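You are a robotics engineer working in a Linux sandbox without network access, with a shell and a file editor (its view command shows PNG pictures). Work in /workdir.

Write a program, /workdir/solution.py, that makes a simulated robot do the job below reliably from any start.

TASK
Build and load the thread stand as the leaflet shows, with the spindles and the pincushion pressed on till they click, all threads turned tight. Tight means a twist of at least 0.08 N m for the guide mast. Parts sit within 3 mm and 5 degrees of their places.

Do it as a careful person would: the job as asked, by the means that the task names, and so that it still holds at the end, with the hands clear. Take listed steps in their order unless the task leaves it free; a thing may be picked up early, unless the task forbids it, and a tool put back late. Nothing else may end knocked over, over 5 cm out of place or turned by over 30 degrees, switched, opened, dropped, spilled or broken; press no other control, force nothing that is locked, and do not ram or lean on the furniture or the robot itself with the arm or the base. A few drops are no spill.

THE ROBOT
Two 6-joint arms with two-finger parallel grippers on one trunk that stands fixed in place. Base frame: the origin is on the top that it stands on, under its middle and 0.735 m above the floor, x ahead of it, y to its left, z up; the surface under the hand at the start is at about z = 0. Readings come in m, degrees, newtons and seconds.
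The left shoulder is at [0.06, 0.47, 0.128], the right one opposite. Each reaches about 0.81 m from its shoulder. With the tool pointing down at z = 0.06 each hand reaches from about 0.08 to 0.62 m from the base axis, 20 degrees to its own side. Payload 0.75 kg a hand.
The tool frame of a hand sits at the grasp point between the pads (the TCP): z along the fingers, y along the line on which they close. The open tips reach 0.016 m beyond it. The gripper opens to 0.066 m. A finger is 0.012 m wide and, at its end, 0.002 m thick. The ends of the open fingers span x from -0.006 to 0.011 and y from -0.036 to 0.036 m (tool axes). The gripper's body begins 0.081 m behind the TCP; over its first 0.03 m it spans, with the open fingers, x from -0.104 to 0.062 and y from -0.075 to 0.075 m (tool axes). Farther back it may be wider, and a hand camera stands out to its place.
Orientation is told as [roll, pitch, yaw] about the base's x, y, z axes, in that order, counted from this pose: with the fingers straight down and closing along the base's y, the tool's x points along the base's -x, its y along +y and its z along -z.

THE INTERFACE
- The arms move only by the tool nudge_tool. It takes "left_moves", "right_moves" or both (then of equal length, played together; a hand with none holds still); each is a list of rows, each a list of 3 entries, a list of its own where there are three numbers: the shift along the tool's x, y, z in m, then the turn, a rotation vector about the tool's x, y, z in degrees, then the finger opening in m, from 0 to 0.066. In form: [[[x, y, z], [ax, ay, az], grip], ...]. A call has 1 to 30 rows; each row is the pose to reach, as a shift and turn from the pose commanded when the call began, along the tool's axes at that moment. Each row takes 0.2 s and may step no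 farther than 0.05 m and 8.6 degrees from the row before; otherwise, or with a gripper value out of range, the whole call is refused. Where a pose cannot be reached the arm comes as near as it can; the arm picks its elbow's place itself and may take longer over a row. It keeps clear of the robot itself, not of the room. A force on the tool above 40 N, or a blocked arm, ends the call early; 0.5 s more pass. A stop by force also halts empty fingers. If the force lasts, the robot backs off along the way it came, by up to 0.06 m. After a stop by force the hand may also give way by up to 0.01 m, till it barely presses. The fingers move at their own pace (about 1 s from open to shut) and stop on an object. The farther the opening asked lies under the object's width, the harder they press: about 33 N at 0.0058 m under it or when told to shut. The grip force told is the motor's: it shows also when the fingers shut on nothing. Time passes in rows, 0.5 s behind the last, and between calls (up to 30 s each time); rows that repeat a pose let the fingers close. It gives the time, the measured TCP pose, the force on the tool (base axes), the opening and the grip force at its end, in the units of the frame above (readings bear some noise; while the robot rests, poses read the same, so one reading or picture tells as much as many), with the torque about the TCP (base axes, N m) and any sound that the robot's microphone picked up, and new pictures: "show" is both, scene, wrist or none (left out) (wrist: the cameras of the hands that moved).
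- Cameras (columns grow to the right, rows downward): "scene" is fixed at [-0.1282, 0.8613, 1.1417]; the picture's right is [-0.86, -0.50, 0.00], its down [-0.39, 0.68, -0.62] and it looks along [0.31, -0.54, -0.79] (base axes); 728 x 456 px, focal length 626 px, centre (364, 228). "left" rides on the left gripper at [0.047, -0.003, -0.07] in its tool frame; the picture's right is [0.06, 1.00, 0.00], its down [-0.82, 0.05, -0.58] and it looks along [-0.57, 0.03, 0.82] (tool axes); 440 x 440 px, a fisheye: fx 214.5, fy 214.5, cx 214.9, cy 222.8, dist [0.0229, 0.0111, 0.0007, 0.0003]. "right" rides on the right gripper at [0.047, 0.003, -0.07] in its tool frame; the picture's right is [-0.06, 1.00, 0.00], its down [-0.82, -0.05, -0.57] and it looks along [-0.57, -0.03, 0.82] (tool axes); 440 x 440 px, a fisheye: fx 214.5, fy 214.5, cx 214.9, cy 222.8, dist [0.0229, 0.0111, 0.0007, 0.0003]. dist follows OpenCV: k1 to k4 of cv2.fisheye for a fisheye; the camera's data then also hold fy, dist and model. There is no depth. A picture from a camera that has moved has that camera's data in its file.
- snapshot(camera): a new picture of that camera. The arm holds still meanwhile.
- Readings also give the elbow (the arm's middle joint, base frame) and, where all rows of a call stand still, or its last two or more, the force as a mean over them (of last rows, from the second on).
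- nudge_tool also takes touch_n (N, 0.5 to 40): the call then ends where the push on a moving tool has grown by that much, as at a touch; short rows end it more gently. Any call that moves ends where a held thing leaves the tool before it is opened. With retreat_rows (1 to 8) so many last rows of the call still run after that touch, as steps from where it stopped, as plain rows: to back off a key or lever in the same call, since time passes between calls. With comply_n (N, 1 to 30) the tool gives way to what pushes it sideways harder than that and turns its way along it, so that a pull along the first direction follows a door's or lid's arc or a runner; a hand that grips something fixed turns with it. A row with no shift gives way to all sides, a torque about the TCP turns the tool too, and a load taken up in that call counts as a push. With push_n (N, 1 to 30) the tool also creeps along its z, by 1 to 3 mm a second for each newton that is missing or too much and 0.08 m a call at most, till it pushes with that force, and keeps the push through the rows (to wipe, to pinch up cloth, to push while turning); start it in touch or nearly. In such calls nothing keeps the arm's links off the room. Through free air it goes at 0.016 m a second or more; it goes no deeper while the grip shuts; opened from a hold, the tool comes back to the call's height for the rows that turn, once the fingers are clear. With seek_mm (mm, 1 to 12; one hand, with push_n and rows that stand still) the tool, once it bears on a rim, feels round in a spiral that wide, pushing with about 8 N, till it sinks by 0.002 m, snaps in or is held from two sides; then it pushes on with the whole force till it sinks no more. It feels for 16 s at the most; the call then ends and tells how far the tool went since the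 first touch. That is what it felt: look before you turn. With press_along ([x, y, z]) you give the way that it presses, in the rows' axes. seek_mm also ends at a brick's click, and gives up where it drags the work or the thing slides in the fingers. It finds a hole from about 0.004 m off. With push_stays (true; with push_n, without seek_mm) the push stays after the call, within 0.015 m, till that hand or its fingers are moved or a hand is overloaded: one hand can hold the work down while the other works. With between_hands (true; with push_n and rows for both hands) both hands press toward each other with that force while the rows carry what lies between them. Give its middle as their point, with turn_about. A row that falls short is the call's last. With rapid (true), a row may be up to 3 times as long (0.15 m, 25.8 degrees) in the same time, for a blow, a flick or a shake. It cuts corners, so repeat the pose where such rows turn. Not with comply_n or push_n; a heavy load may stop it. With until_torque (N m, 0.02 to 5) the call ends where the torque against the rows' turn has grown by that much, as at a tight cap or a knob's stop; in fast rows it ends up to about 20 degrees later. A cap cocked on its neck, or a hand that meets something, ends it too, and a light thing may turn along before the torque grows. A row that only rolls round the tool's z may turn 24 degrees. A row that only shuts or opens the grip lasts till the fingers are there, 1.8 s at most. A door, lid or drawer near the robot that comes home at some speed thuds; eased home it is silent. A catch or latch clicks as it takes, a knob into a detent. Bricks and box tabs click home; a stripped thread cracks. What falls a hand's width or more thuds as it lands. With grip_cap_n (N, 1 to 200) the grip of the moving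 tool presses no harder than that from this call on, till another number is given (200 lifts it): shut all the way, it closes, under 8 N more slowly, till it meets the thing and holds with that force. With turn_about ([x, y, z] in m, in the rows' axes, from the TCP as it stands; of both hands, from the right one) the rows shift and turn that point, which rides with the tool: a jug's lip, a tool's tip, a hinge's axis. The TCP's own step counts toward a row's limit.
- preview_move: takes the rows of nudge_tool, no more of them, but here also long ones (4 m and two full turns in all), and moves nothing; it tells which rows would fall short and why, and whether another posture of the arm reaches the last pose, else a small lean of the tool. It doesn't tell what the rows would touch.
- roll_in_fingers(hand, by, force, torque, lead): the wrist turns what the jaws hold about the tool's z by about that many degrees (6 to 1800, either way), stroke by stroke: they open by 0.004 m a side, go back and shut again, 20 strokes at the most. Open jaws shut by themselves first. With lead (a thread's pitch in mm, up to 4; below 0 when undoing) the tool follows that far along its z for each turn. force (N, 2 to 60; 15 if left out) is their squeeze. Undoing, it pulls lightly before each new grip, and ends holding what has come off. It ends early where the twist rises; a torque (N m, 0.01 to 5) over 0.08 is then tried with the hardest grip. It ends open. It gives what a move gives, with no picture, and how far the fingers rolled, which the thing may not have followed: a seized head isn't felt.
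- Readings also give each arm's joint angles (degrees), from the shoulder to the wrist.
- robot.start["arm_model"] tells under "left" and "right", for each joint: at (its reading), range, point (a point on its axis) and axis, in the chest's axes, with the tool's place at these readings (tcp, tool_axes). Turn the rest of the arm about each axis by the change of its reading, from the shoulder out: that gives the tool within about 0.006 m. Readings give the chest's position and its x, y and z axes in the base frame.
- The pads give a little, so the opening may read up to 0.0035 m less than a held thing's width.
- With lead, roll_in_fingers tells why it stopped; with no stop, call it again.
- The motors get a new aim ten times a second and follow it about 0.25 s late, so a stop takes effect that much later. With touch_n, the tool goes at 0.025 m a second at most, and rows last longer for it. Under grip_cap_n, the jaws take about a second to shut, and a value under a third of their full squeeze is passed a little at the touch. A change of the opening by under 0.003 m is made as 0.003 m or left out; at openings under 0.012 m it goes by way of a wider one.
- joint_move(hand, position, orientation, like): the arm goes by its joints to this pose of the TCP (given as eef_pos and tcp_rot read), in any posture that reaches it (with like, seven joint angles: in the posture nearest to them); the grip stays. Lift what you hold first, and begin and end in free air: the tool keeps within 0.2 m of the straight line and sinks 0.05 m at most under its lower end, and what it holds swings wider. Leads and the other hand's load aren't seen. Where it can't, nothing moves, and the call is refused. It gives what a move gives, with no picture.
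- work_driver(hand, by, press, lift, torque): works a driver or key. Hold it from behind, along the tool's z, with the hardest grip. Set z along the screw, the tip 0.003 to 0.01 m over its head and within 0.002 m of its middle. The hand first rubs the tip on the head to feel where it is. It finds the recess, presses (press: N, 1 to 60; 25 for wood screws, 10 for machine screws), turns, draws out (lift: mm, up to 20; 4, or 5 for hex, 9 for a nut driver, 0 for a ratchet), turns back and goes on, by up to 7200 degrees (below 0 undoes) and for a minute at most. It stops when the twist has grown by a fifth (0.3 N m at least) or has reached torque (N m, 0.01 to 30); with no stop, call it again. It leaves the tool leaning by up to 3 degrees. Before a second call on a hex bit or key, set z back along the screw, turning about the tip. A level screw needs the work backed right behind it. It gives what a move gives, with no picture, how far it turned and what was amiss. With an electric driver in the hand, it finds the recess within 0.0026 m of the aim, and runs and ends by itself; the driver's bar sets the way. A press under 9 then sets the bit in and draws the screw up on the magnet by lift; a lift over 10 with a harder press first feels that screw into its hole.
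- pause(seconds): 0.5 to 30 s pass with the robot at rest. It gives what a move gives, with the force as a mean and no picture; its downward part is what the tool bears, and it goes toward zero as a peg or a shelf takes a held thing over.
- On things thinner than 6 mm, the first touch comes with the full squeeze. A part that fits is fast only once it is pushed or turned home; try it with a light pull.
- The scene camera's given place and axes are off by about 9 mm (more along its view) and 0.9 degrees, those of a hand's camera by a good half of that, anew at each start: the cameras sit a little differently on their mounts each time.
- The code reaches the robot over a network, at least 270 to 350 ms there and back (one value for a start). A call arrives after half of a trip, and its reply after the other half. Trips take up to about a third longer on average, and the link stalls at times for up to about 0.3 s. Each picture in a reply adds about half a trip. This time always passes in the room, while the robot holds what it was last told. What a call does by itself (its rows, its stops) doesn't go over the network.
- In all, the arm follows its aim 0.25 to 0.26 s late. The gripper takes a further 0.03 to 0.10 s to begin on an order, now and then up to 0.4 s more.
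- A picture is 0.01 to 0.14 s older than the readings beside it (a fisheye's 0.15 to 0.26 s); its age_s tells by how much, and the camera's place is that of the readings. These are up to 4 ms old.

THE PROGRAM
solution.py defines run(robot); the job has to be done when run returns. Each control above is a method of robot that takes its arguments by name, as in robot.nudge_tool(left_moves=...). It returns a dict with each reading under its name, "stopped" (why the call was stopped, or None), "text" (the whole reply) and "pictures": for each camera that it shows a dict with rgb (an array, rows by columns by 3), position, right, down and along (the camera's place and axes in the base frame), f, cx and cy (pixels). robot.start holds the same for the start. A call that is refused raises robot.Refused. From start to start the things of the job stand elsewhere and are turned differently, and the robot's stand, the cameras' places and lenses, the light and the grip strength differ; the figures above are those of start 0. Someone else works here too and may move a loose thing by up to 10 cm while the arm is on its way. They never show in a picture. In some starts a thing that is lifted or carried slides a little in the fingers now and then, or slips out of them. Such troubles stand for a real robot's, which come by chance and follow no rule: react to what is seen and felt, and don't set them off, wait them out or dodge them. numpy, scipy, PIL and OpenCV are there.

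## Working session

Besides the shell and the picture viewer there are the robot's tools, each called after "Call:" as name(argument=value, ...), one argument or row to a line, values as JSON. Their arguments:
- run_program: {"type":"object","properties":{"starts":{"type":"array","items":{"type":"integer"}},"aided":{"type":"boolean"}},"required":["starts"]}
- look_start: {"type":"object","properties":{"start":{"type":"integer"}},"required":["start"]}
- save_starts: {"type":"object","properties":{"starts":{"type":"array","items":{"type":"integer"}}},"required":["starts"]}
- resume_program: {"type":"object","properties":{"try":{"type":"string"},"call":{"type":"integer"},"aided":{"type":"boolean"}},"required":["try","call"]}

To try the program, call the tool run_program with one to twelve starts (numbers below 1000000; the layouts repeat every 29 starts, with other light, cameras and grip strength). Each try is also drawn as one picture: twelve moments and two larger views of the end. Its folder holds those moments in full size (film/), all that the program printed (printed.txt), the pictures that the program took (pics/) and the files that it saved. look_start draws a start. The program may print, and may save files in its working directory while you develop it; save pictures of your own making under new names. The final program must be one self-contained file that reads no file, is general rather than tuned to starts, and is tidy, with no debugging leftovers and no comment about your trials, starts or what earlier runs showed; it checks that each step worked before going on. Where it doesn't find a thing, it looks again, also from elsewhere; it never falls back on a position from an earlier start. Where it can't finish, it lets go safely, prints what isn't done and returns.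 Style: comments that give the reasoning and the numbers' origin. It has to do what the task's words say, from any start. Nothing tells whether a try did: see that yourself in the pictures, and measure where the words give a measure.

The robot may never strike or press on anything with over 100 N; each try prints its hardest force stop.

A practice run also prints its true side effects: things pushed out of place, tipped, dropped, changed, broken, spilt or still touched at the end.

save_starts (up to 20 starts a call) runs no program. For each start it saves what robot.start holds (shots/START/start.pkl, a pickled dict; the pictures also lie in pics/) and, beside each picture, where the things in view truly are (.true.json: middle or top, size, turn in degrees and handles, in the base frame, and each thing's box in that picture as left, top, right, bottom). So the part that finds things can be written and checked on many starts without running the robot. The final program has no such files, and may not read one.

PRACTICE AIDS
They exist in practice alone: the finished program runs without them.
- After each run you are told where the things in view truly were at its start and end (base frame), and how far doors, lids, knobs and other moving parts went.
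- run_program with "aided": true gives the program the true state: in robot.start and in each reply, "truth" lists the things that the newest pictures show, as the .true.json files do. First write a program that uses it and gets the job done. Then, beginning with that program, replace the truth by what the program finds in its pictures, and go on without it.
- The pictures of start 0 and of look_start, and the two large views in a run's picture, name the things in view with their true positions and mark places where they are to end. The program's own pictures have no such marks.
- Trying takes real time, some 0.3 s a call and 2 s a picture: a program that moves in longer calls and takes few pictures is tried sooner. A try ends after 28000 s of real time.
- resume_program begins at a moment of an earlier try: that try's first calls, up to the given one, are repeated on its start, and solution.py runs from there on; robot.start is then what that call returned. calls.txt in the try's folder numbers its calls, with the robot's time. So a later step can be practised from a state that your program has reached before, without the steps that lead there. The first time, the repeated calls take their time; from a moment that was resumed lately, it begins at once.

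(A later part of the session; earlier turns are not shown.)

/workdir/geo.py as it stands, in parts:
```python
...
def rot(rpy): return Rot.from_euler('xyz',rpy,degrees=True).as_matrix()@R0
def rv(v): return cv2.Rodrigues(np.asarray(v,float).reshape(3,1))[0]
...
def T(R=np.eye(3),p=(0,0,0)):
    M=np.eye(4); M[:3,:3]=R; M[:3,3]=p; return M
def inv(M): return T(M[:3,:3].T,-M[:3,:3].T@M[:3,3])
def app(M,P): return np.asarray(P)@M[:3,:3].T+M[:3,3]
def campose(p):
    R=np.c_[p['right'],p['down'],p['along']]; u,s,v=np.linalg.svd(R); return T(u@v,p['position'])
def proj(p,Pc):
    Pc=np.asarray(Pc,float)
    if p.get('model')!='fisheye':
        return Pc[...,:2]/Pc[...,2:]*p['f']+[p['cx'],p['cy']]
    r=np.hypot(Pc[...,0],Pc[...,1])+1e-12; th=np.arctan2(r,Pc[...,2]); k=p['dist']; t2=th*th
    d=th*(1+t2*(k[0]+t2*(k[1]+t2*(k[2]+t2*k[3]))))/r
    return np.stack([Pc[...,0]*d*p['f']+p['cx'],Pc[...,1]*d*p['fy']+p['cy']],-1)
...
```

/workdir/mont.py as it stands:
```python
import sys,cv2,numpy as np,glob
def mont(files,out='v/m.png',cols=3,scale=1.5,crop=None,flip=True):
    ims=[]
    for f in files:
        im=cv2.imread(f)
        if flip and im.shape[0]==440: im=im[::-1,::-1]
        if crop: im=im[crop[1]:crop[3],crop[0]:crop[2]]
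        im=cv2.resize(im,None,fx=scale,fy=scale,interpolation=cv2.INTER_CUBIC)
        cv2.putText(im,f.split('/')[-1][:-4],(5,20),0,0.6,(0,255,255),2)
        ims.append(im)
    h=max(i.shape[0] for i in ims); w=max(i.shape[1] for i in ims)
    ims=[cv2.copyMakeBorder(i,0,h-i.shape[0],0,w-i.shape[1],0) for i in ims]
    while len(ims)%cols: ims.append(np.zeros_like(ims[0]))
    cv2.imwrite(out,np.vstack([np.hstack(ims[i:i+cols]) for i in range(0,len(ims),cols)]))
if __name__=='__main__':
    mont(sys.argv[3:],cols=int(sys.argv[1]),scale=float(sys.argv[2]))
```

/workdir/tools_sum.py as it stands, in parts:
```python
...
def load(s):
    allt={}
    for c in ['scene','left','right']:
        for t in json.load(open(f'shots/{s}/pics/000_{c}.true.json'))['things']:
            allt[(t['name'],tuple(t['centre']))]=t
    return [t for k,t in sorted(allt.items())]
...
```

Call:
run_program(
  starts=[3,0,12,21],
  aided=true,
)

```text
start 3: the program ran to its end; ended at 183 s after 65 calls; force stops 0; side effects: none; picture: runs/005_start3/film.png
truly, at the start (base frame, m): thread stand base middle [0.38, 0.05, 0.024], turned -90.0 degrees; cone holder middle [0.405, 0.416, 0.024], turned 72.0 degrees; quilting thread cone middle [0.451, -0.47, 0.033], turned 84.0 degrees; large metal bobbin middle [0.327, -0.177, 0.015], turned 62.0 degrees; cone holder middle [0.342, 0.257, 0.024], turned -73.0 degrees; quilting thread cone middle [0.511, 0.086, 0.042], turned 54.0 degrees; large metal bobbin middle [0.358, -0.294, 0.015], turned -152.0 degrees; cone holder middle [0.531, 0.435, 0.024], turned -178.0 degrees; quilting thread cone middle [0.497, -0.316, 0.042], turned 164.0 degrees; large metal bobbin middle [0.359, -0.368, 0.015], turned 177.0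 degrees; thread guide bar middle [0.249, 0.126, 0.014], turned 105.0 degrees; steel spindle middle [0.47, 0.375, 0.058], turned 90.0 degrees; steel spindle middle [0.47, 0.33, 0.058], turned 90.0 degrees; steel spindle middle [0.47, 0.285, 0.058], turned 90.0 degrees; guide mast middle [0.47, 0.42, 0.088], turned 90.0 degrees; guide mast middle [0.47, 0.24, 0.088], turned 90.0 degrees
truly, at the end (base frame, m): thread stand base middle [0.38, 0.05, 0.024], turned -90.0 degrees; cone holder middle [0.405, 0.416, 0.024], turned 72.0 degrees; quilting thread cone middle [0.451, -0.47, 0.033], turned 84.0 degrees; large metal bobbin middle [0.327, -0.177, 0.015], turned 62.0 degrees; cone holder middle [0.342, 0.257, 0.024], turned -73.0 degrees; quilting thread cone middle [0.511, 0.086, 0.042], turned 54.0 degrees; large metal bobbin middle [0.358, -0.294, 0.015], turned -152.0 degrees; cone holder middle [0.531, 0.435, 0.024], turned -178.0 degrees; quilting thread cone middle [0.497, -0.316, 0.042], turned 164.0 degrees; large metal bobbin middle [0.359, -0.368, 0.015], turned 177.0 degrees; thread guide bar middle [0.249, 0.126, 0.014], turned 105.0 degrees; steel spindle middle [0.47, 0.375, 0.058], turned 90.0 degrees; steel spindle middle [0.47, 0.33, 0.058], turned 90.0 degrees; steel spindle middle [0.47, 0.285, 0.058], turned 90.0 degrees; guide mast middle [0.47, 0.42, 0.088], turned 90.0 degrees; guide mast middle [0.47, 0.24, 0.088], turned 90.0 degrees
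101.37911820411682

start 0: the program ran to its end; ended at 183 s after 65 calls; force stops 0; side effects: none; picture: runs/005_start0/film.png
truly, at the start (base frame, m): thread stand base middle [0.399, -0.003, 0.024], turned -179.0 degrees; cone holder middle [0.347, 0.147, 0.024], turned -18.0 degrees; quilting thread cone middle [0.502, -0.246, 0.042], turned -2.0 degrees; large metal bobbin middle [0.36, -0.21, 0.015], turned 90.0 degrees; cone holder middle [0.375, 0.33, 0.024], turned 90.0 degrees; quilting thread cone middle [0.441, -0.126, 0.042], turned 126.0 degrees; large metal bobbin middle [0.32, -0.332, 0.015], turned 13.0 degrees; cone holder middle [0.317, 0.207, 0.024], turned 81.0 degrees; quilting thread cone middle [0.545, -0.391, 0.039], turned -48.0 degrees; large metal bobbin middle [0.369, -0.124, 0.015], turned 166.0 degrees; thread guide bar middle [0.304, 0.413, 0.014], turned -76.0 degrees; steel spindle middle [0.47, 0.375, 0.058], turned 90.0 degrees; steel spindle middle [0.47, 0.33, 0.058], turned 90.0 degrees; steel spindle middle [0.47, 0.285, 0.058], turned 90.0 degrees; guide mast middle [0.47, 0.42, 0.088], turned 90.0 degrees; guide mast middle [0.47, 0.24, 0.088], turned 90.0 degrees
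truly, at the end (base frame, m): thread stand base middle [0.399, -0.003, 0.024], turned -179.0 degrees; cone holder middle [0.347, 0.147, 0.024], turned -18.0 degrees; quilting thread cone middle [0.502, -0.246, 0.042], turned -2.0 degrees; large metal bobbin middle [0.36, -0.21, 0.015], turned 90.0 degrees; cone holder middle [0.375, 0.33, 0.024], turned 90.0 degrees; quilting thread cone middle [0.441, -0.126, 0.042], turned 126.0 degrees; large metal bobbin middle [0.32, -0.332, 0.015], turned 13.0 degrees; cone holder middle [0.317, 0.207, 0.024], turned 81.0 degrees; quilting thread cone middle [0.545, -0.391, 0.039], turned -48.0 degrees; large metal bobbin middle [0.369, -0.124, 0.015], turned 166.0 degrees; thread guide bar middle [0.304, 0.413, 0.014], turned -76.0 degrees; steel spindle middle [0.47, 0.375, 0.058], turned 90.0 degrees; steel spindle middle [0.47, 0.33, 0.058], turned 90.0 degrees; steel spindle middle [0.47, 0.285, 0.058], turned 90.0 degrees; guide mast middle [0.47, 0.42, 0.088], turned 90.0 degrees; guide mast middle [0.47, 0.24, 0.088], turned 90.0 degrees
ight_finger_force: 0.1
right_joint angles: [45.0, -23.9, 0.0, 136.1, 3.4, 48.0, 18.8]
right_elbow: [0.013, -0.5169, 0.426]
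right joints allow a turn about the tool's z of: [150.0, -190.0]
the right upper arm leant on something, up to 51 N
chest position: [0.0001, 0.0001, 0.1281]
chest axes: [[1.0, -0.0001, 0.0], [0.0001, 1.0, 0.0], [0.0, 0.0, 1.0]]
hardest press of base, trunk or arm so far: 47 N
stops so far: 1
stopped in row 9 (right hand): the arm was blocked (upper arm on something outside); the commanded pose is now the measured one
t: 132.9
left_eef_pos: [0.252, 0.351, 0.2513]
left_tcp_rot: [0.2, 0.7, -0.1]
left_ft_force: [1.1, 0.1, 1.2]
left_wrist_torque: [0.07, 0.13, 0.0]
left_width: 0.0655
left_finger_force: 0.2
left_joint angles: [31.6, -24.6, 0.0, 109.7, 0.2, 95.6, 31.5]
left_elbow: [0.0002, 0.507, 0.4259]
right_eef_pos: [0.3642, -0.0674, 0.1561]
right_tcp_rot: [9.2, 14.2, 74.5]
right_ft_force: [-8.2, -9.3, -3.1]
right_wrist_torque: [0.16, -0.1, -0.07]
right_width: 0.0659
right_finger_force: 0.0
right_joint angles: [51.7, 51.8, 0.0, 22.7, 3.6, 122.2, -20.2]
right_elbow: [0.229, -0.256, 0.267]
right hand out of reach, approached as far as the arm can: row 10 (row 10: the arm is stretched; short by 0.018 m and 4.0 degrees)
right joints allow a turn about the tool's z of: [190.0, -150.0]
the right upper arm leant on something, up to 14 N
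chest position: [0.0001, 0.0001, 0.1281]
chest axes: [[1.0, 0.0, 0.0], [0.0, 1.0, 0.0], [0.0, 0.0, 1.0]]
hardest press of base, trunk or arm so far: 47 N
stops so far: 1
t: 153.7
left_eef_pos: [0.2519, 0.3509, 0.2511]
left_tcp_rot: [0.2, 0.6, -0.1]
left_ft_force: [1.2, -1.1, 0.2]
left_wrist_torque: [0.01, 0.07, -0.01]
left_width: 0.0655
left_finger_force: 0.0
left_joint angles: [31.7, -24.6, 0.0, 109.8, 0.2, 95.5, 31.5]
left_elbow: [0.0002, 0.507, 0.4259]
right_eef_pos: [0.291, 0.0504, 0.058]
right_tcp_rot: [-5.4, 3.9, -3.5]
right_ft_force: [-1.7, -4.2, 1.2]
right_wrist_torque: [0.12, -0.12, -0.02]
right_width: 0.0659
right_finger_force: 0.0
right_joint angles: [65.4, 65.3, 0.0, 13.7, 1.8, 107.4, 69.2]
right_elbow: [0.184, -0.1991, 0.199]
right hand out of reach, approached as far as the arm can: row 7 (row 7: the arm is stretched; short by 0.012 m and 1.0 degrees)
right joints allow a turn about the tool's z of: [100.0, -240.0]
chest position: [0.0001, 0.0001, 0.1281]
chest axes: [[1.0, 0.0, 0.0], [0.0, 1.0, 0.0], [0.0, 0.0, 1.0]]
hardest press of base, trunk or arm so far: 47 N
stops so far: 1
102.48857593536377

start 12: the program ran to its end; ended at 194 s after 65 calls; force stops 0; side effects: none; picture: runs/005_start12/film.png
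truly, at the start (base frame, m): thread stand base middle [0.379, -0.02, 0.024], turned -177.0 degrees; cone holder middle [0.38, 0.415, 0.024], turned 63.0 degrees; quilting thread cone middle [0.457, -0.409, 0.033], turned 155.0 degrees; large metal bobbin middle [0.311, -0.353, 0.015], turned -14.0 degrees; cone holder middle [0.368, 0.151, 0.024], turned 93.0 degrees; quilting thread cone middle [0.476, -0.149, 0.042], turned 1.0 degrees; large metal bobbin middle [0.361, -0.254, 0.015], turned -158.0 degrees; cone holder middle [0.454, 0.493, 0.02], turned 44.0 degrees; quilting thread cone middle [0.541, -0.23, 0.042], turned -91.0 degrees; large metal bobbin middle [0.359, -0.34, 0.015], turned 66.0 degrees; thread guide bar middle [0.186, 0.271, 0.012], turned -32.0 degrees; steel spindle middle [0.47, 0.375, 0.058], turned 90.0 degrees; steel spindle middle [0.47, 0.33, 0.058], turned 90.0 degrees; steel spindle middle [0.47, 0.285, 0.058], turned 90.0 degrees; guide mast middle [0.47, 0.42, 0.088], turned 90.0 degrees; guide mast middle [0.47, 0.24, 0.088], turned 90.0 degrees
truly, at the end (base frame, m): thread stand base middle [0.379, -0.02, 0.024], turned -177.0 degrees; cone holder middle [0.38, 0.415, 0.024], turned 63.0 degrees; quilting thread cone middle [0.457, -0.409, 0.033], turned 155.0 degrees; large metal bobbin middle [0.311, -0.353, 0.015], turned -14.0 degrees; cone holder middle [0.368, 0.151, 0.024], turned 93.0 degrees; quilting thread cone middle [0.476, -0.149, 0.042], turned 1.0 degrees; large metal bobbin middle [0.361, -0.254, 0.015], turned -158.0 degrees; cone holder middle [0.454, 0.493, 0.02], turned 44.0 degrees; quilting thread cone middle [0.541, -0.23, 0.042], turned -91.0 degrees; large metal bobbin middle [0.359, -0.34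, 0.015], turned 66.0 degrees; thread guide bar middle [0.186, 0.271, 0.012], turned -32.0 degrees; steel spindle middle [0.47, 0.375, 0.058], turned 90.0 degrees; steel spindle middle [0.47, 0.33, 0.058], turned 90.0 degrees; steel spindle middle [0.47, 0.285, 0.058], turned 90.0 degrees; guide mast middle [0.47, 0.42, 0.088], turned 90.0 degrees; guide mast middle [0.47, 0.24, 0.088], turned 90.0 degrees
109.67031216621399

start 21: the program ran to its end; ended at 189 s after 65 calls; force stops 0; side effects: none; picture: runs/005_start21/film.png
truly, at the start (base frame, m): thread stand base middle [0.38, 0.05, 0.024], turned -90.0 degrees; cone holder middle [0.373, 0.424, 0.024], turned -149.0 degrees; quilting thread cone middle [0.566, -0.221, 0.039], turned -150.0 degrees; large metal bobbin middle [0.328, -0.171, 0.015], turned -44.0 degrees; cone holder middle [0.339, 0.356, 0.024], turned -177.0 degrees; quilting thread cone middle [0.499, 0.005, 0.042], turned -175.0 degrees; large metal bobbin middle [0.323, -0.302, 0.015], turned -131.0 degrees; cone holder middle [0.36, 0.274, 0.024], turned 85.0 degrees; quilting thread cone middle [0.488, -0.433, 0.033], turned 91.0 degrees; large metal bobbin middle [0.316, -0.372, 0.015], turned 0.0 degrees; thread guide bar middle [0.188, 0.296, 0.012], turned 153.0 degrees; steel spindle middle [0.47, 0.375, 0.058], turned 90.0 degrees; steel spindle middle [0.47, 0.33, 0.058], turned 90.0 degrees; steel spindle middle [0.47, 0.285, 0.058], turned 90.0 degrees; guide mast middle [0.47, 0.42, 0.088], turned 90.0 degrees; guide mast middle [0.47, 0.24, 0.088], turned 90.0 degrees
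truly, at the end (base frame, m): thread stand base middle [0.38, 0.05, 0.024], turned -90.0 degrees; cone holder middle [0.373, 0.424, 0.024], turned -149.0 degrees; quilting thread cone middle [0.566, -0.221, 0.039], turned -150.0 degrees; large metal bobbin middle [0.328, -0.171, 0.015], turned -44.0 degrees; cone holder middle [0.339, 0.356, 0.024], turned -177.0 degrees; large metal bobbin middle [0.323, -0.302, 0.015], turned -131.0 degrees; cone holder middle [0.36, 0.274, 0.024], turned 85.0 degrees; quilting thread cone middle [0.488, -0.433, 0.033], turned 91.0 degrees; large metal bobbin middle [0.316, -0.372, 0.015], turned 0.0 degrees; thread guide bar middle [0.188, 0.296, 0.012], turned 153.0 degrees; steel spindle middle [0.47, 0.375, 0.058], turned 90.0 degrees; steel spindle middle [0.47, 0.33, 0.058], turned 90.0 degrees; steel spindle middle [0.47, 0.285, 0.058], turned 90.0 degrees; guide mast middle [0.47, 0.42, 0.088], turned 90.0 degrees; guide mast middle [0.47, 0.24, 0.088], turned 90.0 degrees; red pincushion middle [0.185, -0.115, 0.014], turned 101.0 degrees
t: 167.5
left_eef_pos: [0.2496, 0.3505, 0.2532]
left_tcp_rot: [0.3, 0.3, -0.1]
left_ft_force: [0.0, 0.2, -0.7]
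left_wrist_torque: [-0.01, -0.02, 0.03]
left_width: 0.0655
left_finger_force: 0.0
left_joint angles: [32.2, -25.1, 0.0, 109.7, 0.0, 95.8, 32.1]
left_elbow: [-0.0018, 0.509, 0.425]
right_eef_pos: [0.2333, -0.2236, 0.1765]
right_tcp_rot: [11.6, -19.5, -2.2]
right_ft_force: [-0.7, -2.4, -3.3]
right_wrist_torque: [-0.15, 0.13, -0.06]
right_width: 0.0659
right_finger_force: 0.0
right_joint angles: [63.0, -22.1, 0.0, 125.1, -14.3, 58.8, 68.6]
right_elbow: [0.034, -0.522, 0.4278]
right joints allow a turn about the tool's z of: [100.0, -240.0]
the right upper arm leant on something, up to 66 N
chest position: [0.0001, -0.0002, 0.1281]
chest axes: [[1.0, -0.0001, 0.0], [0.0001, 1.0, 0.0], [0.0, 0.0, 1.0]]
hardest press of base, trunk or arm so far: 64 N
stops so far: 1
stopped in row 12 (right hand): the arm was blocked (upper arm on something outside); the commanded pose is now the measured one
106.58940315246582
```

```bash
cd /workdir; ls runs; tail -n 3 runs/*/printed.txt | cut -c1-200 | tail -20; ls -l --time-style=full-iso runs/*/log.pkl
```

```text
002_start1
004_start10
005_start0
005_start12
005_start21
005_start3
==> runs/004_start10/printed.txt <==
chest position: [-0.0001, -0.0, 0.1281]
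chest axes: [[1.0, 0.0, 0.0], [0.0, 1.0, 0.0], [0.0, 0.0, 1.0]]
dict_keys(['stopped', 'text', 'taken', 'truth', 'pictures']) taken

==> runs/005_start0/printed.txt <==
hardest press of base, trunk or arm so far: 47 N
stops so far: 1
102.48857593536377

==> runs/005_start12/printed.txt <==
109.67031216621399

==> runs/005_start21/printed.txt <==
stops so far: 1
stopped in row 12 (right hand): the arm was blocked (upper arm on something outside); the commanded pose is now the measured one
106.58940315246582

==> runs/005_start3/printed.txt <==
101.37911820411682
-rw-r--r-- 1 agent agent  7436444 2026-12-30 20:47:29.547598454 +0000 runs/004_start10/log.pkl
-rw-r--r-- 1 agent agent 32686847 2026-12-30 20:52:47.186163183 +0000 runs/005_start0/log.pkl
-rw-r--r-- 1 agent agent 32683392 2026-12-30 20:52:54.370163486 +0000 runs/005_start12/log.pkl
-rw-r--r-- 1 agent agent 32685242 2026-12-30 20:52:51.090163348 +0000 runs/005_start21/log.pkl
-rw-r--r-- 1 agent agent 32682985 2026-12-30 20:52:45.718163121 +0000 runs/005_start3/log.pkl
```

```bash
cd /workdir
python3 - <<'E'
import pickle,numpy as np,cv2
for s in (0,21,3):
    st,L=pickle.load(open(f'runs/005_start{s}/log.pkl','rb'))
    for h,c,r in L:
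        for t in r.get('truth') or []:
            if 'pinc' in t['name']: print(s,t); break
        else: continue
        break
st,L=pickle.load(open('runs/005_start3/log.pkl','rb'))
P=[r['pictures'][h]['rgb'][::-1,::-1] for h,c,r in L if r['pictures']]
print(len(P))
ims=[P[i] for i in (22,23,24,25,48,49,50,51)]
cv2.imwrite('v/m.png',np.vstack([np.hstack(ims[:4]),np.hstack(ims[4:])])[:,:,::-1])
E
```

```text
0 {'name': 'red pincushion', 'centre': [0.184, -0.206, 0.016], 'size': [0.033, 0.033, 0.028], 'yaw': 74.0, 'tilt': 82, 'foot_top_z': [-0.008, 0.04]}
21 {'name': 'red pincushion', 'centre': [0.185, -0.115, 0.014], 'size': [0.033, 0.033, 0.028], 'yaw': 101.0, 'tilt': 0, 'foot_top_z': [0.0, 0.028]}
52
```

View /workdir/v/m.png

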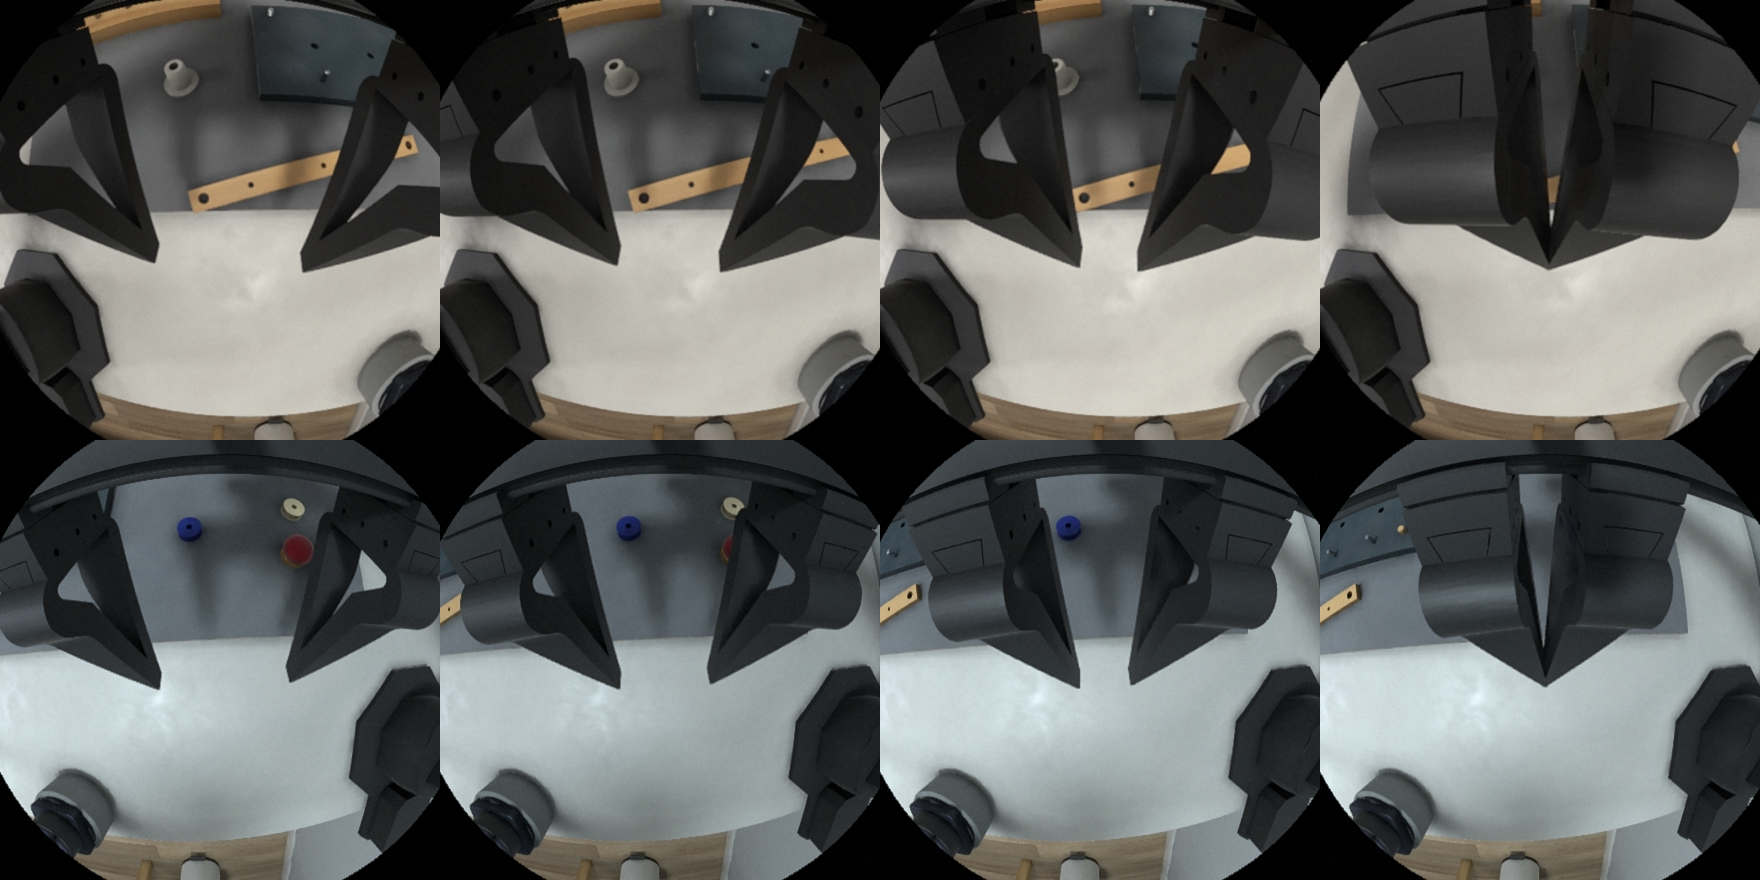

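```bash
cd /workdir; python3 - <<'E'
import pickle,numpy as np,cv2
st,L=pickle.load(open('runs/005_start3/log.pkl','rb'))
P=[(r['pictures'][h]['rgb'],r[h+'_width']) for h,c,r in L if r['pictures']]
ims=[]
for i in (48,50):
    im=P[i][0][130:420,:].astype(float); print(P[i][1])
    im=np.uint8(255*np.clip(im/200,0,1)**.55); im=cv2.resize(im,None,fx=4,fy=4,interpolation=cv2.INTER_CUBIC)[:900]
    for x in range(0,440,20): cv2.putText(im,str(x),(x*4,12),0,.4,(255,0,0)); cv2.line(im,(x*4+2,14),(x*4+2,22),(255,0,0))
    for y in range(140,420,20): cv2.putText(im,str(y),(0,(y-130)*4+6),0,.4,(255,0,0)); cv2.line(im,(28,(y-130)*4+2),(38,(y-130)*4+2),(255,0,0))
    ims.append(im)
cv2.imwrite('v/m.png',np.vstack(ims)[:,:,::-1])
E
```

```text
0.0659
0.0248
```

View /workdir/v/m.png

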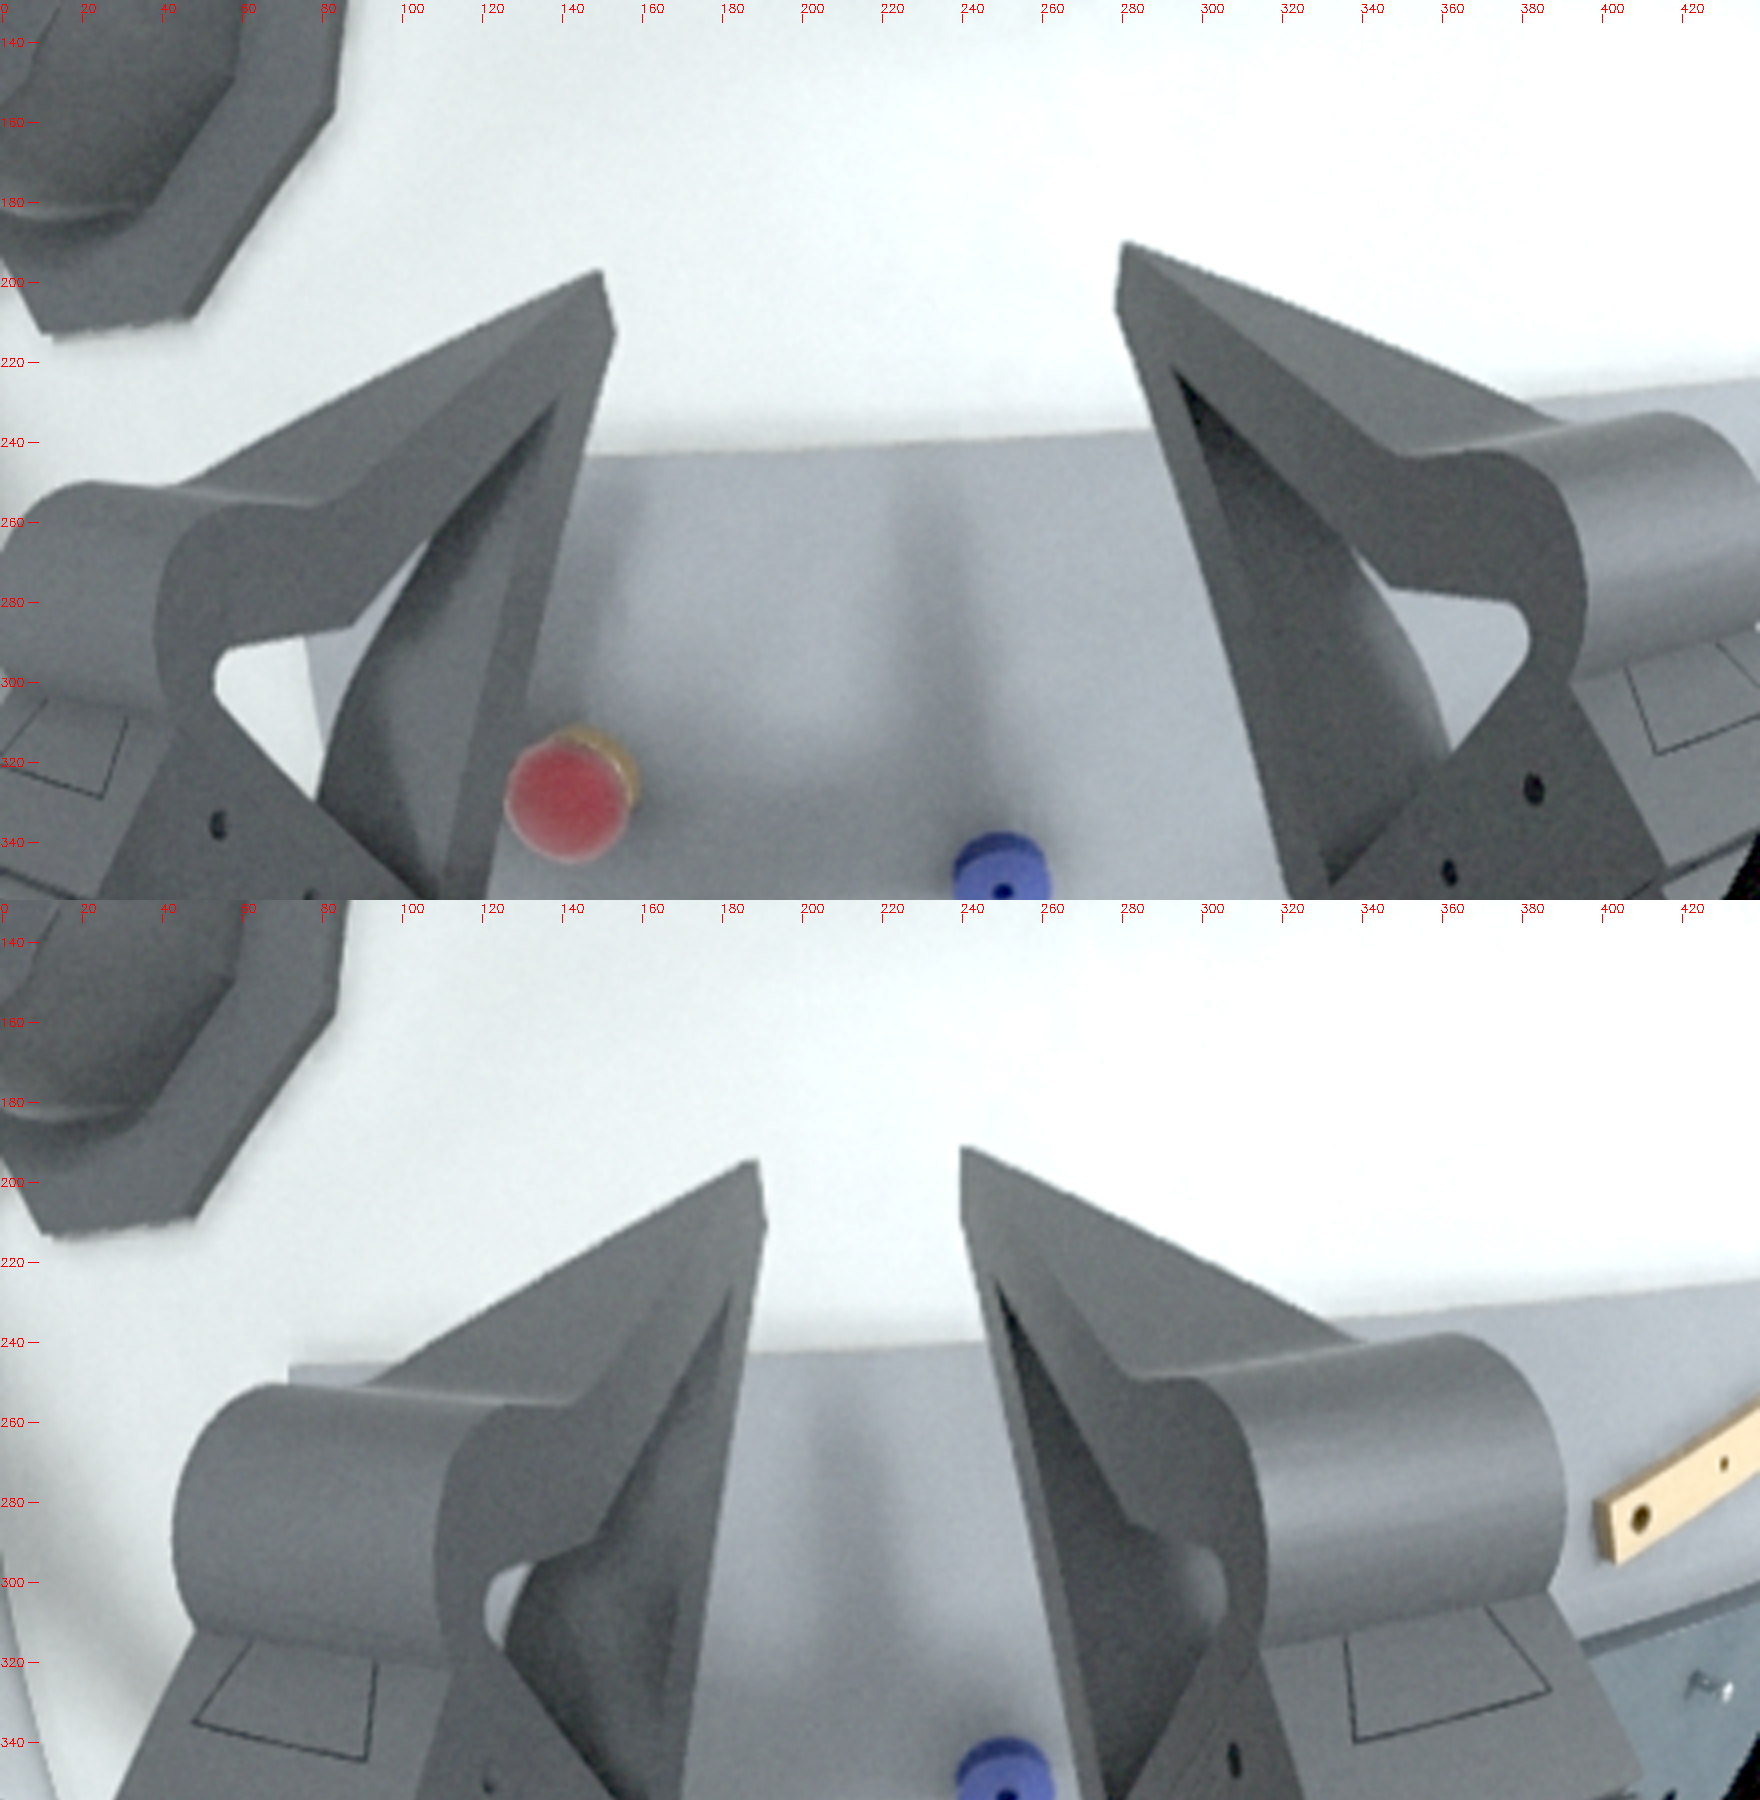

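```bash
cd /workdir; cat > vis.py <<'E'
import numpy as np, cv2
from geo import *
from scipy.ndimage import gaussian_filter1d, maximum_filter1d
def twist(x): return T(rv(x[3:]),x[:3])
class View:
    def __init__(s,pic,tool,width):
        s.pic=pic; s.rgb=pic['rgb']; s.log=np.log(s.rgb.astype(np.float32)+12); s.pose=campose(pic); s.tool=tool; s.width=width
        s.mount=inv(tool)@s.pose; s.mask()
    def px(s,P): return proj(s.pic,app(inv(s.pose),P))
    def mask(s):
        m=np.zeros((440,440),np.uint8); cv2.circle(m,(215,223),250,255,-1)
        M=inv(s.mount)
        for sg in(1,-1):
            pts=np.array([[.014,-.004,.02],[-.01,-.004,.02],[-.025,-.004,-.08],[.03,.0,-.09],[.04,.08,-.09],[.035,.05,-.035]])
            pts[:,1]=sg*(pts[:,1]+s.width/2)
            Q=np.vstack([np.linspace(a,b,12) for a,b in zip(pts,np.roll(pts,-1,0))])
            cv2.fillPoly(m,[np.int32(proj(s.pic,app(M,Q)))],0)
        s.free=m
    def ok(s,uv):
        i=np.round(uv).astype(int); k=(i>=3).all(-1)&(i<437).all(-1); i=np.clip(i,0,439)
        return k&(s.free[i[...,1],i[...,0]]>0)
def seg(a,b,out,w,n):
    a,b=np.array(a,float),np.array(b,float); P=a+(b-a)*((np.arange(n)+.5)/n)[:,None]; t=(b-a)/np.linalg.norm(b-a)
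    return np.hstack([P,np.tile(np.r_[t,out,w],(n,1))])
def ring(c,r,w,n):
    a=np.arange(n)*2*np.pi/n; o=np.c_[np.cos(a),np.sin(a),0*a]
    return np.hstack([c+r*o,np.c_[-o[:,1],o[:,0],0*a],o,np.tile(w,(n,1))])
STEP=.5
def profiles(v,pose,E,reach):
    P=app(pose,E[:,:3]); uv=v.px(P); t=v.px(app(pose,E[:,:3]+1e-4*E[:,3:6]))-uv; o=v.px(app(pose,E[:,:3]+1e-4*E[:,6:9]))-uv
    t/=np.linalg.norm(t,axis=1,keepdims=True)+1e-12; n=np.c_[t[:,1],-t[:,0]]; n*=np.sign((n*o).sum(1))[:,None]
    s=np.arange(-reach-3,reach+3.01,STEP); acc=0
    for k in(-1.2,0,1.2):
        q=(uv[:,None]+s[None,:,None]*n[:,None]+k*t[:,None]).astype(np.float32)
        acc=acc+cv2.remap(v.log,q[...,0],q[...,1],cv2.INTER_LINEAR,borderMode=cv2.BORDER_REPLICATE)/3
    g=gaussian_filter1d(acc,1.4,axis=1,order=1)/STEP
    g=np.einsum('nsc,nc->ns',g,E[:,9:12])*v.ok(uv[:,None]+s[None,:,None]*n[:,None])
    J=np.stack([((v.px(app(pose@twist(e*1e-5),E[:,:3]))-uv)*n).sum(1)/1e-5 for e in np.eye(6)],1)
    return uv,n,g[:,6:-6],J
def peaks(g,reach):
    s=np.arange(-reach,reach+.01,STEP); i=np.argmax(g*np.exp(-.5*(s/reach)**2),1); r=np.arange(len(g))
    for _ in range(2):
        j=np.clip(i,1,len(s)-2); i=j+(g[r,j+1]>g[r,j])-1*(g[r,j-1]>g[r,j])
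    j=np.clip(i,1,len(s)-2); a,b,c=g[r,j-1],g[r,j],g[r,j+1]; good=(b>a)&(b>=c)
    return s[j]+STEP*.5*(a-c)/np.minimum(a-2*b+c,-1e-9)*good, b*good
def fit(v,outline,pose,B,floor=.02,rng=np.random.default_rng(0),coarse=True):
    """B: 6xk prior factor in the object's frame"""
    p0=pose; x=np.zeros(B.shape[1]); cur=lambda x:p0@twist(B@x)
    S=np.eye(len(x))
    for rnd in range(2 if coarse else 0):
        pose=cur(x); E=outline(app(inv(pose),v.pose[:3,3])); E=E[v.ok(v.px(app(pose,E[:,:3])))]
        if len(E)<8: return None
        J=profiles(v,pose,E,1)[3]@B; sd=np.sqrt(((J@S)**2).sum(1)); reach=int(np.clip(2.5*np.percentile(sd,80),4,40))
        uv,n,g,_=profiles(v,pose,E,reach); sc=np.tanh(np.maximum(g,0)/(3*floor))
        mu=np.zeros(len(x)); C=S.copy()
        for it in range(6):
            sd=np.median(np.sqrt(((J@C)**2).sum(1))); b=max(1,sd*.3/STEP)
            sm=gaussian_filter1d(maximum_filter1d(sc,int(b)|1,axis=1),b*.6,axis=1); sm[:,[0,-1]]=0
            X=mu+rng.standard_normal((1500,len(x)))@C.T
            idx=np.clip(np.round((X@J.T+reach)/STEP).astype(int),0,sm.shape[1]-1)
            val=sm[np.arange(len(E)),idx].mean(1)*60-.5*((X+x)**2).sum(1)
            top=X[np.argsort(-val)[:40]]; mu=top.mean(0); C=np.linalg.cholesky(np.cov(top.T).reshape(len(x),-1)*1.3+1e-8*np.eye(len(x)))
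        x=x+mu; S=S*.35
    for reach in(4,3,2,2):
        pose=cur(x); E=outline(app(inv(pose),v.pose[:3,3])); E=E[v.ok(v.px(app(pose,E[:,:3])))]
        if len(E)<8: return None
        uv,n,g,J6=profiles(v,pose,E,reach); d,st=peaks(g,reach); J=J6@B; w0=np.clip(st/floor-1,0,2)/2; dx=np.zeros(len(x))
        for c in(reach*.6,reach*.4,.7,.5):
            r=d-J@dx; w=w0/(1+(r/c)**2)**2/.5**2
            H=J.T@(J*w[:,None]); dx=np.linalg.solve(H+np.eye(len(x)),J.T@(w*d)-x)
        x=x+dx
    r=d-J@dx; inl=(w0>0)&(abs(r)<1)
    return dict(pose=cur(x),x=x,info=J6.T@(J6*w[:,None]),frac=inl.mean(),n=inl.sum(),rms=np.sqrt(np.mean(r[inl]**2)) if inl.any() else 9,E=E,meas=uv+n*d[:,None],nrm=n,inl=inl,w=w,r=r)
def draw(v,f,k=2):
    im=cv2.resize(v.rgb,None,fx=k,fy=k,interpolation=cv2.INTER_CUBIC); im=np.uint8(255*(im/255)**.7)
    im[cv2.resize(v.free,None,fx=k,fy=k)==0,2]+=25
    for g in (f if isinstance(f,list) else [f]):
        if g is None: continue
        for q,ok in zip(v.px(app(g['pose'],g['E'][:,:3])),g['inl']):
            cv2.circle(im,tuple(np.int32((q+.5)*k*16-8)),16,(0,255,0) if ok else (255,0,0),-1,cv2.LINE_AA,4)
    return im
def box(eye,hx,hy,z0,z1,w,n):
    out=[]
    for ax,h,l in((0,hx,hy),(1,hy,hx)):
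        for sg in(1,-1):
            z=z0 if sg*eye[ax]>h else z1
            a=np.zeros(3); a[ax]=sg*h; a[2]=z; b=a.copy(); a[1-ax]=-l; b[1-ax]=l; o=np.zeros(3); o[ax]=sg
            out.append(seg(a,b,o,w,int(2*l/n)))
    return out
E
cat > t1.py <<'E'
import pickle,numpy as np,cv2
from vis import *
np.set_printoptions(precision=2,suppress=True,linewidth=200)
st,L=pickle.load(open('runs/005_start3/log.pkl','rb'))
base=T(rv([0,0,-np.pi/2]),[.38,.05,.009])
def bo(eye): return np.vstack(box(eye,.13,.065,0,.012,[1,0,0],.005))
ims=[]
for h,c,r in [l for l in L if l[2]['pictures']][:48:4]:
    v=View(r['pictures'][h],T(rot(r[h+'_tcp_rot']),r[h+'_eef_pos']),r[h+'_width'])
    A=inv(base)@v.tool; R,p=A[:3,:3],A[:3,3]; K=np.cross(np.eye(3),p)
    Ad=np.block([[R,K@R],[0*R,R]]); B=Ad@np.diag([.006]*3+[.045]*3)
    f=fit(v,bo,base,B)
    if f: print(h,f['x']*([6]*3+[2.6]*3),f['frac'],f['n'],f['rms'])
    ims.append(draw(v,f,1))
cv2.imwrite('v/m.png',np.vstack([np.hstack(ims[i:i+4]) for i in(0,4,8)])[:,:,::-1])
E
time python3 t1.py
```

```text
left [ 6.36 -6.71  0.35  3.83 -0.95 -3.36] 0.9813084112149533 105 0.16106252595362336
left [10.58 -2.56  0.23  3.02  2.64 -3.46] 0.9565217391304348 66 0.21416217495010542
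left [ 8.63 -1.08 -1.93  4.42  1.18 -0.06] 0.7413793103448276 86 0.31655871404318925
left [ 9.61 -4.63 -2.37  4.77 -0.44 -1.86] 0.875 119 0.2173941642080753
left [ 7.9  -1.02 -1.4   3.61  2.81 -1.92] 0.768595041322314 93 0.3504202076338022
left [ 8.34 -1.59 -0.86  3.52  2.76 -1.8 ] 0.957983193277311 114 0.09818848164381296
left [ 5.    8.5   5.25 -3.92  0.26 -0.23] 0.6666666666666666 20 0.42520848434088926
right [-10.39  -3.65  10.22  -1.15   1.94   0.11] 0.9357142857142857 131 0.2325240178516958
right [-19.7   -6.15  16.66   2.8    1.15  -1.33] 1.0 139 0.08994276857378827
right [-12.43  -8.45  11.75   0.84   2.64  -0.55] 0.9423076923076923 147 0.2600126880654387
right [-12.41  -5.12   7.47  -0.33   3.09  -0.83] 1.0 77 0.100752983238779
right [ 3.71 -4.1   5.57  1.05  2.15 -0.15] 1.0 45 0.10033935780677429
real	0m1.223s
user	0m1.707s
sys	0m0.147s
```

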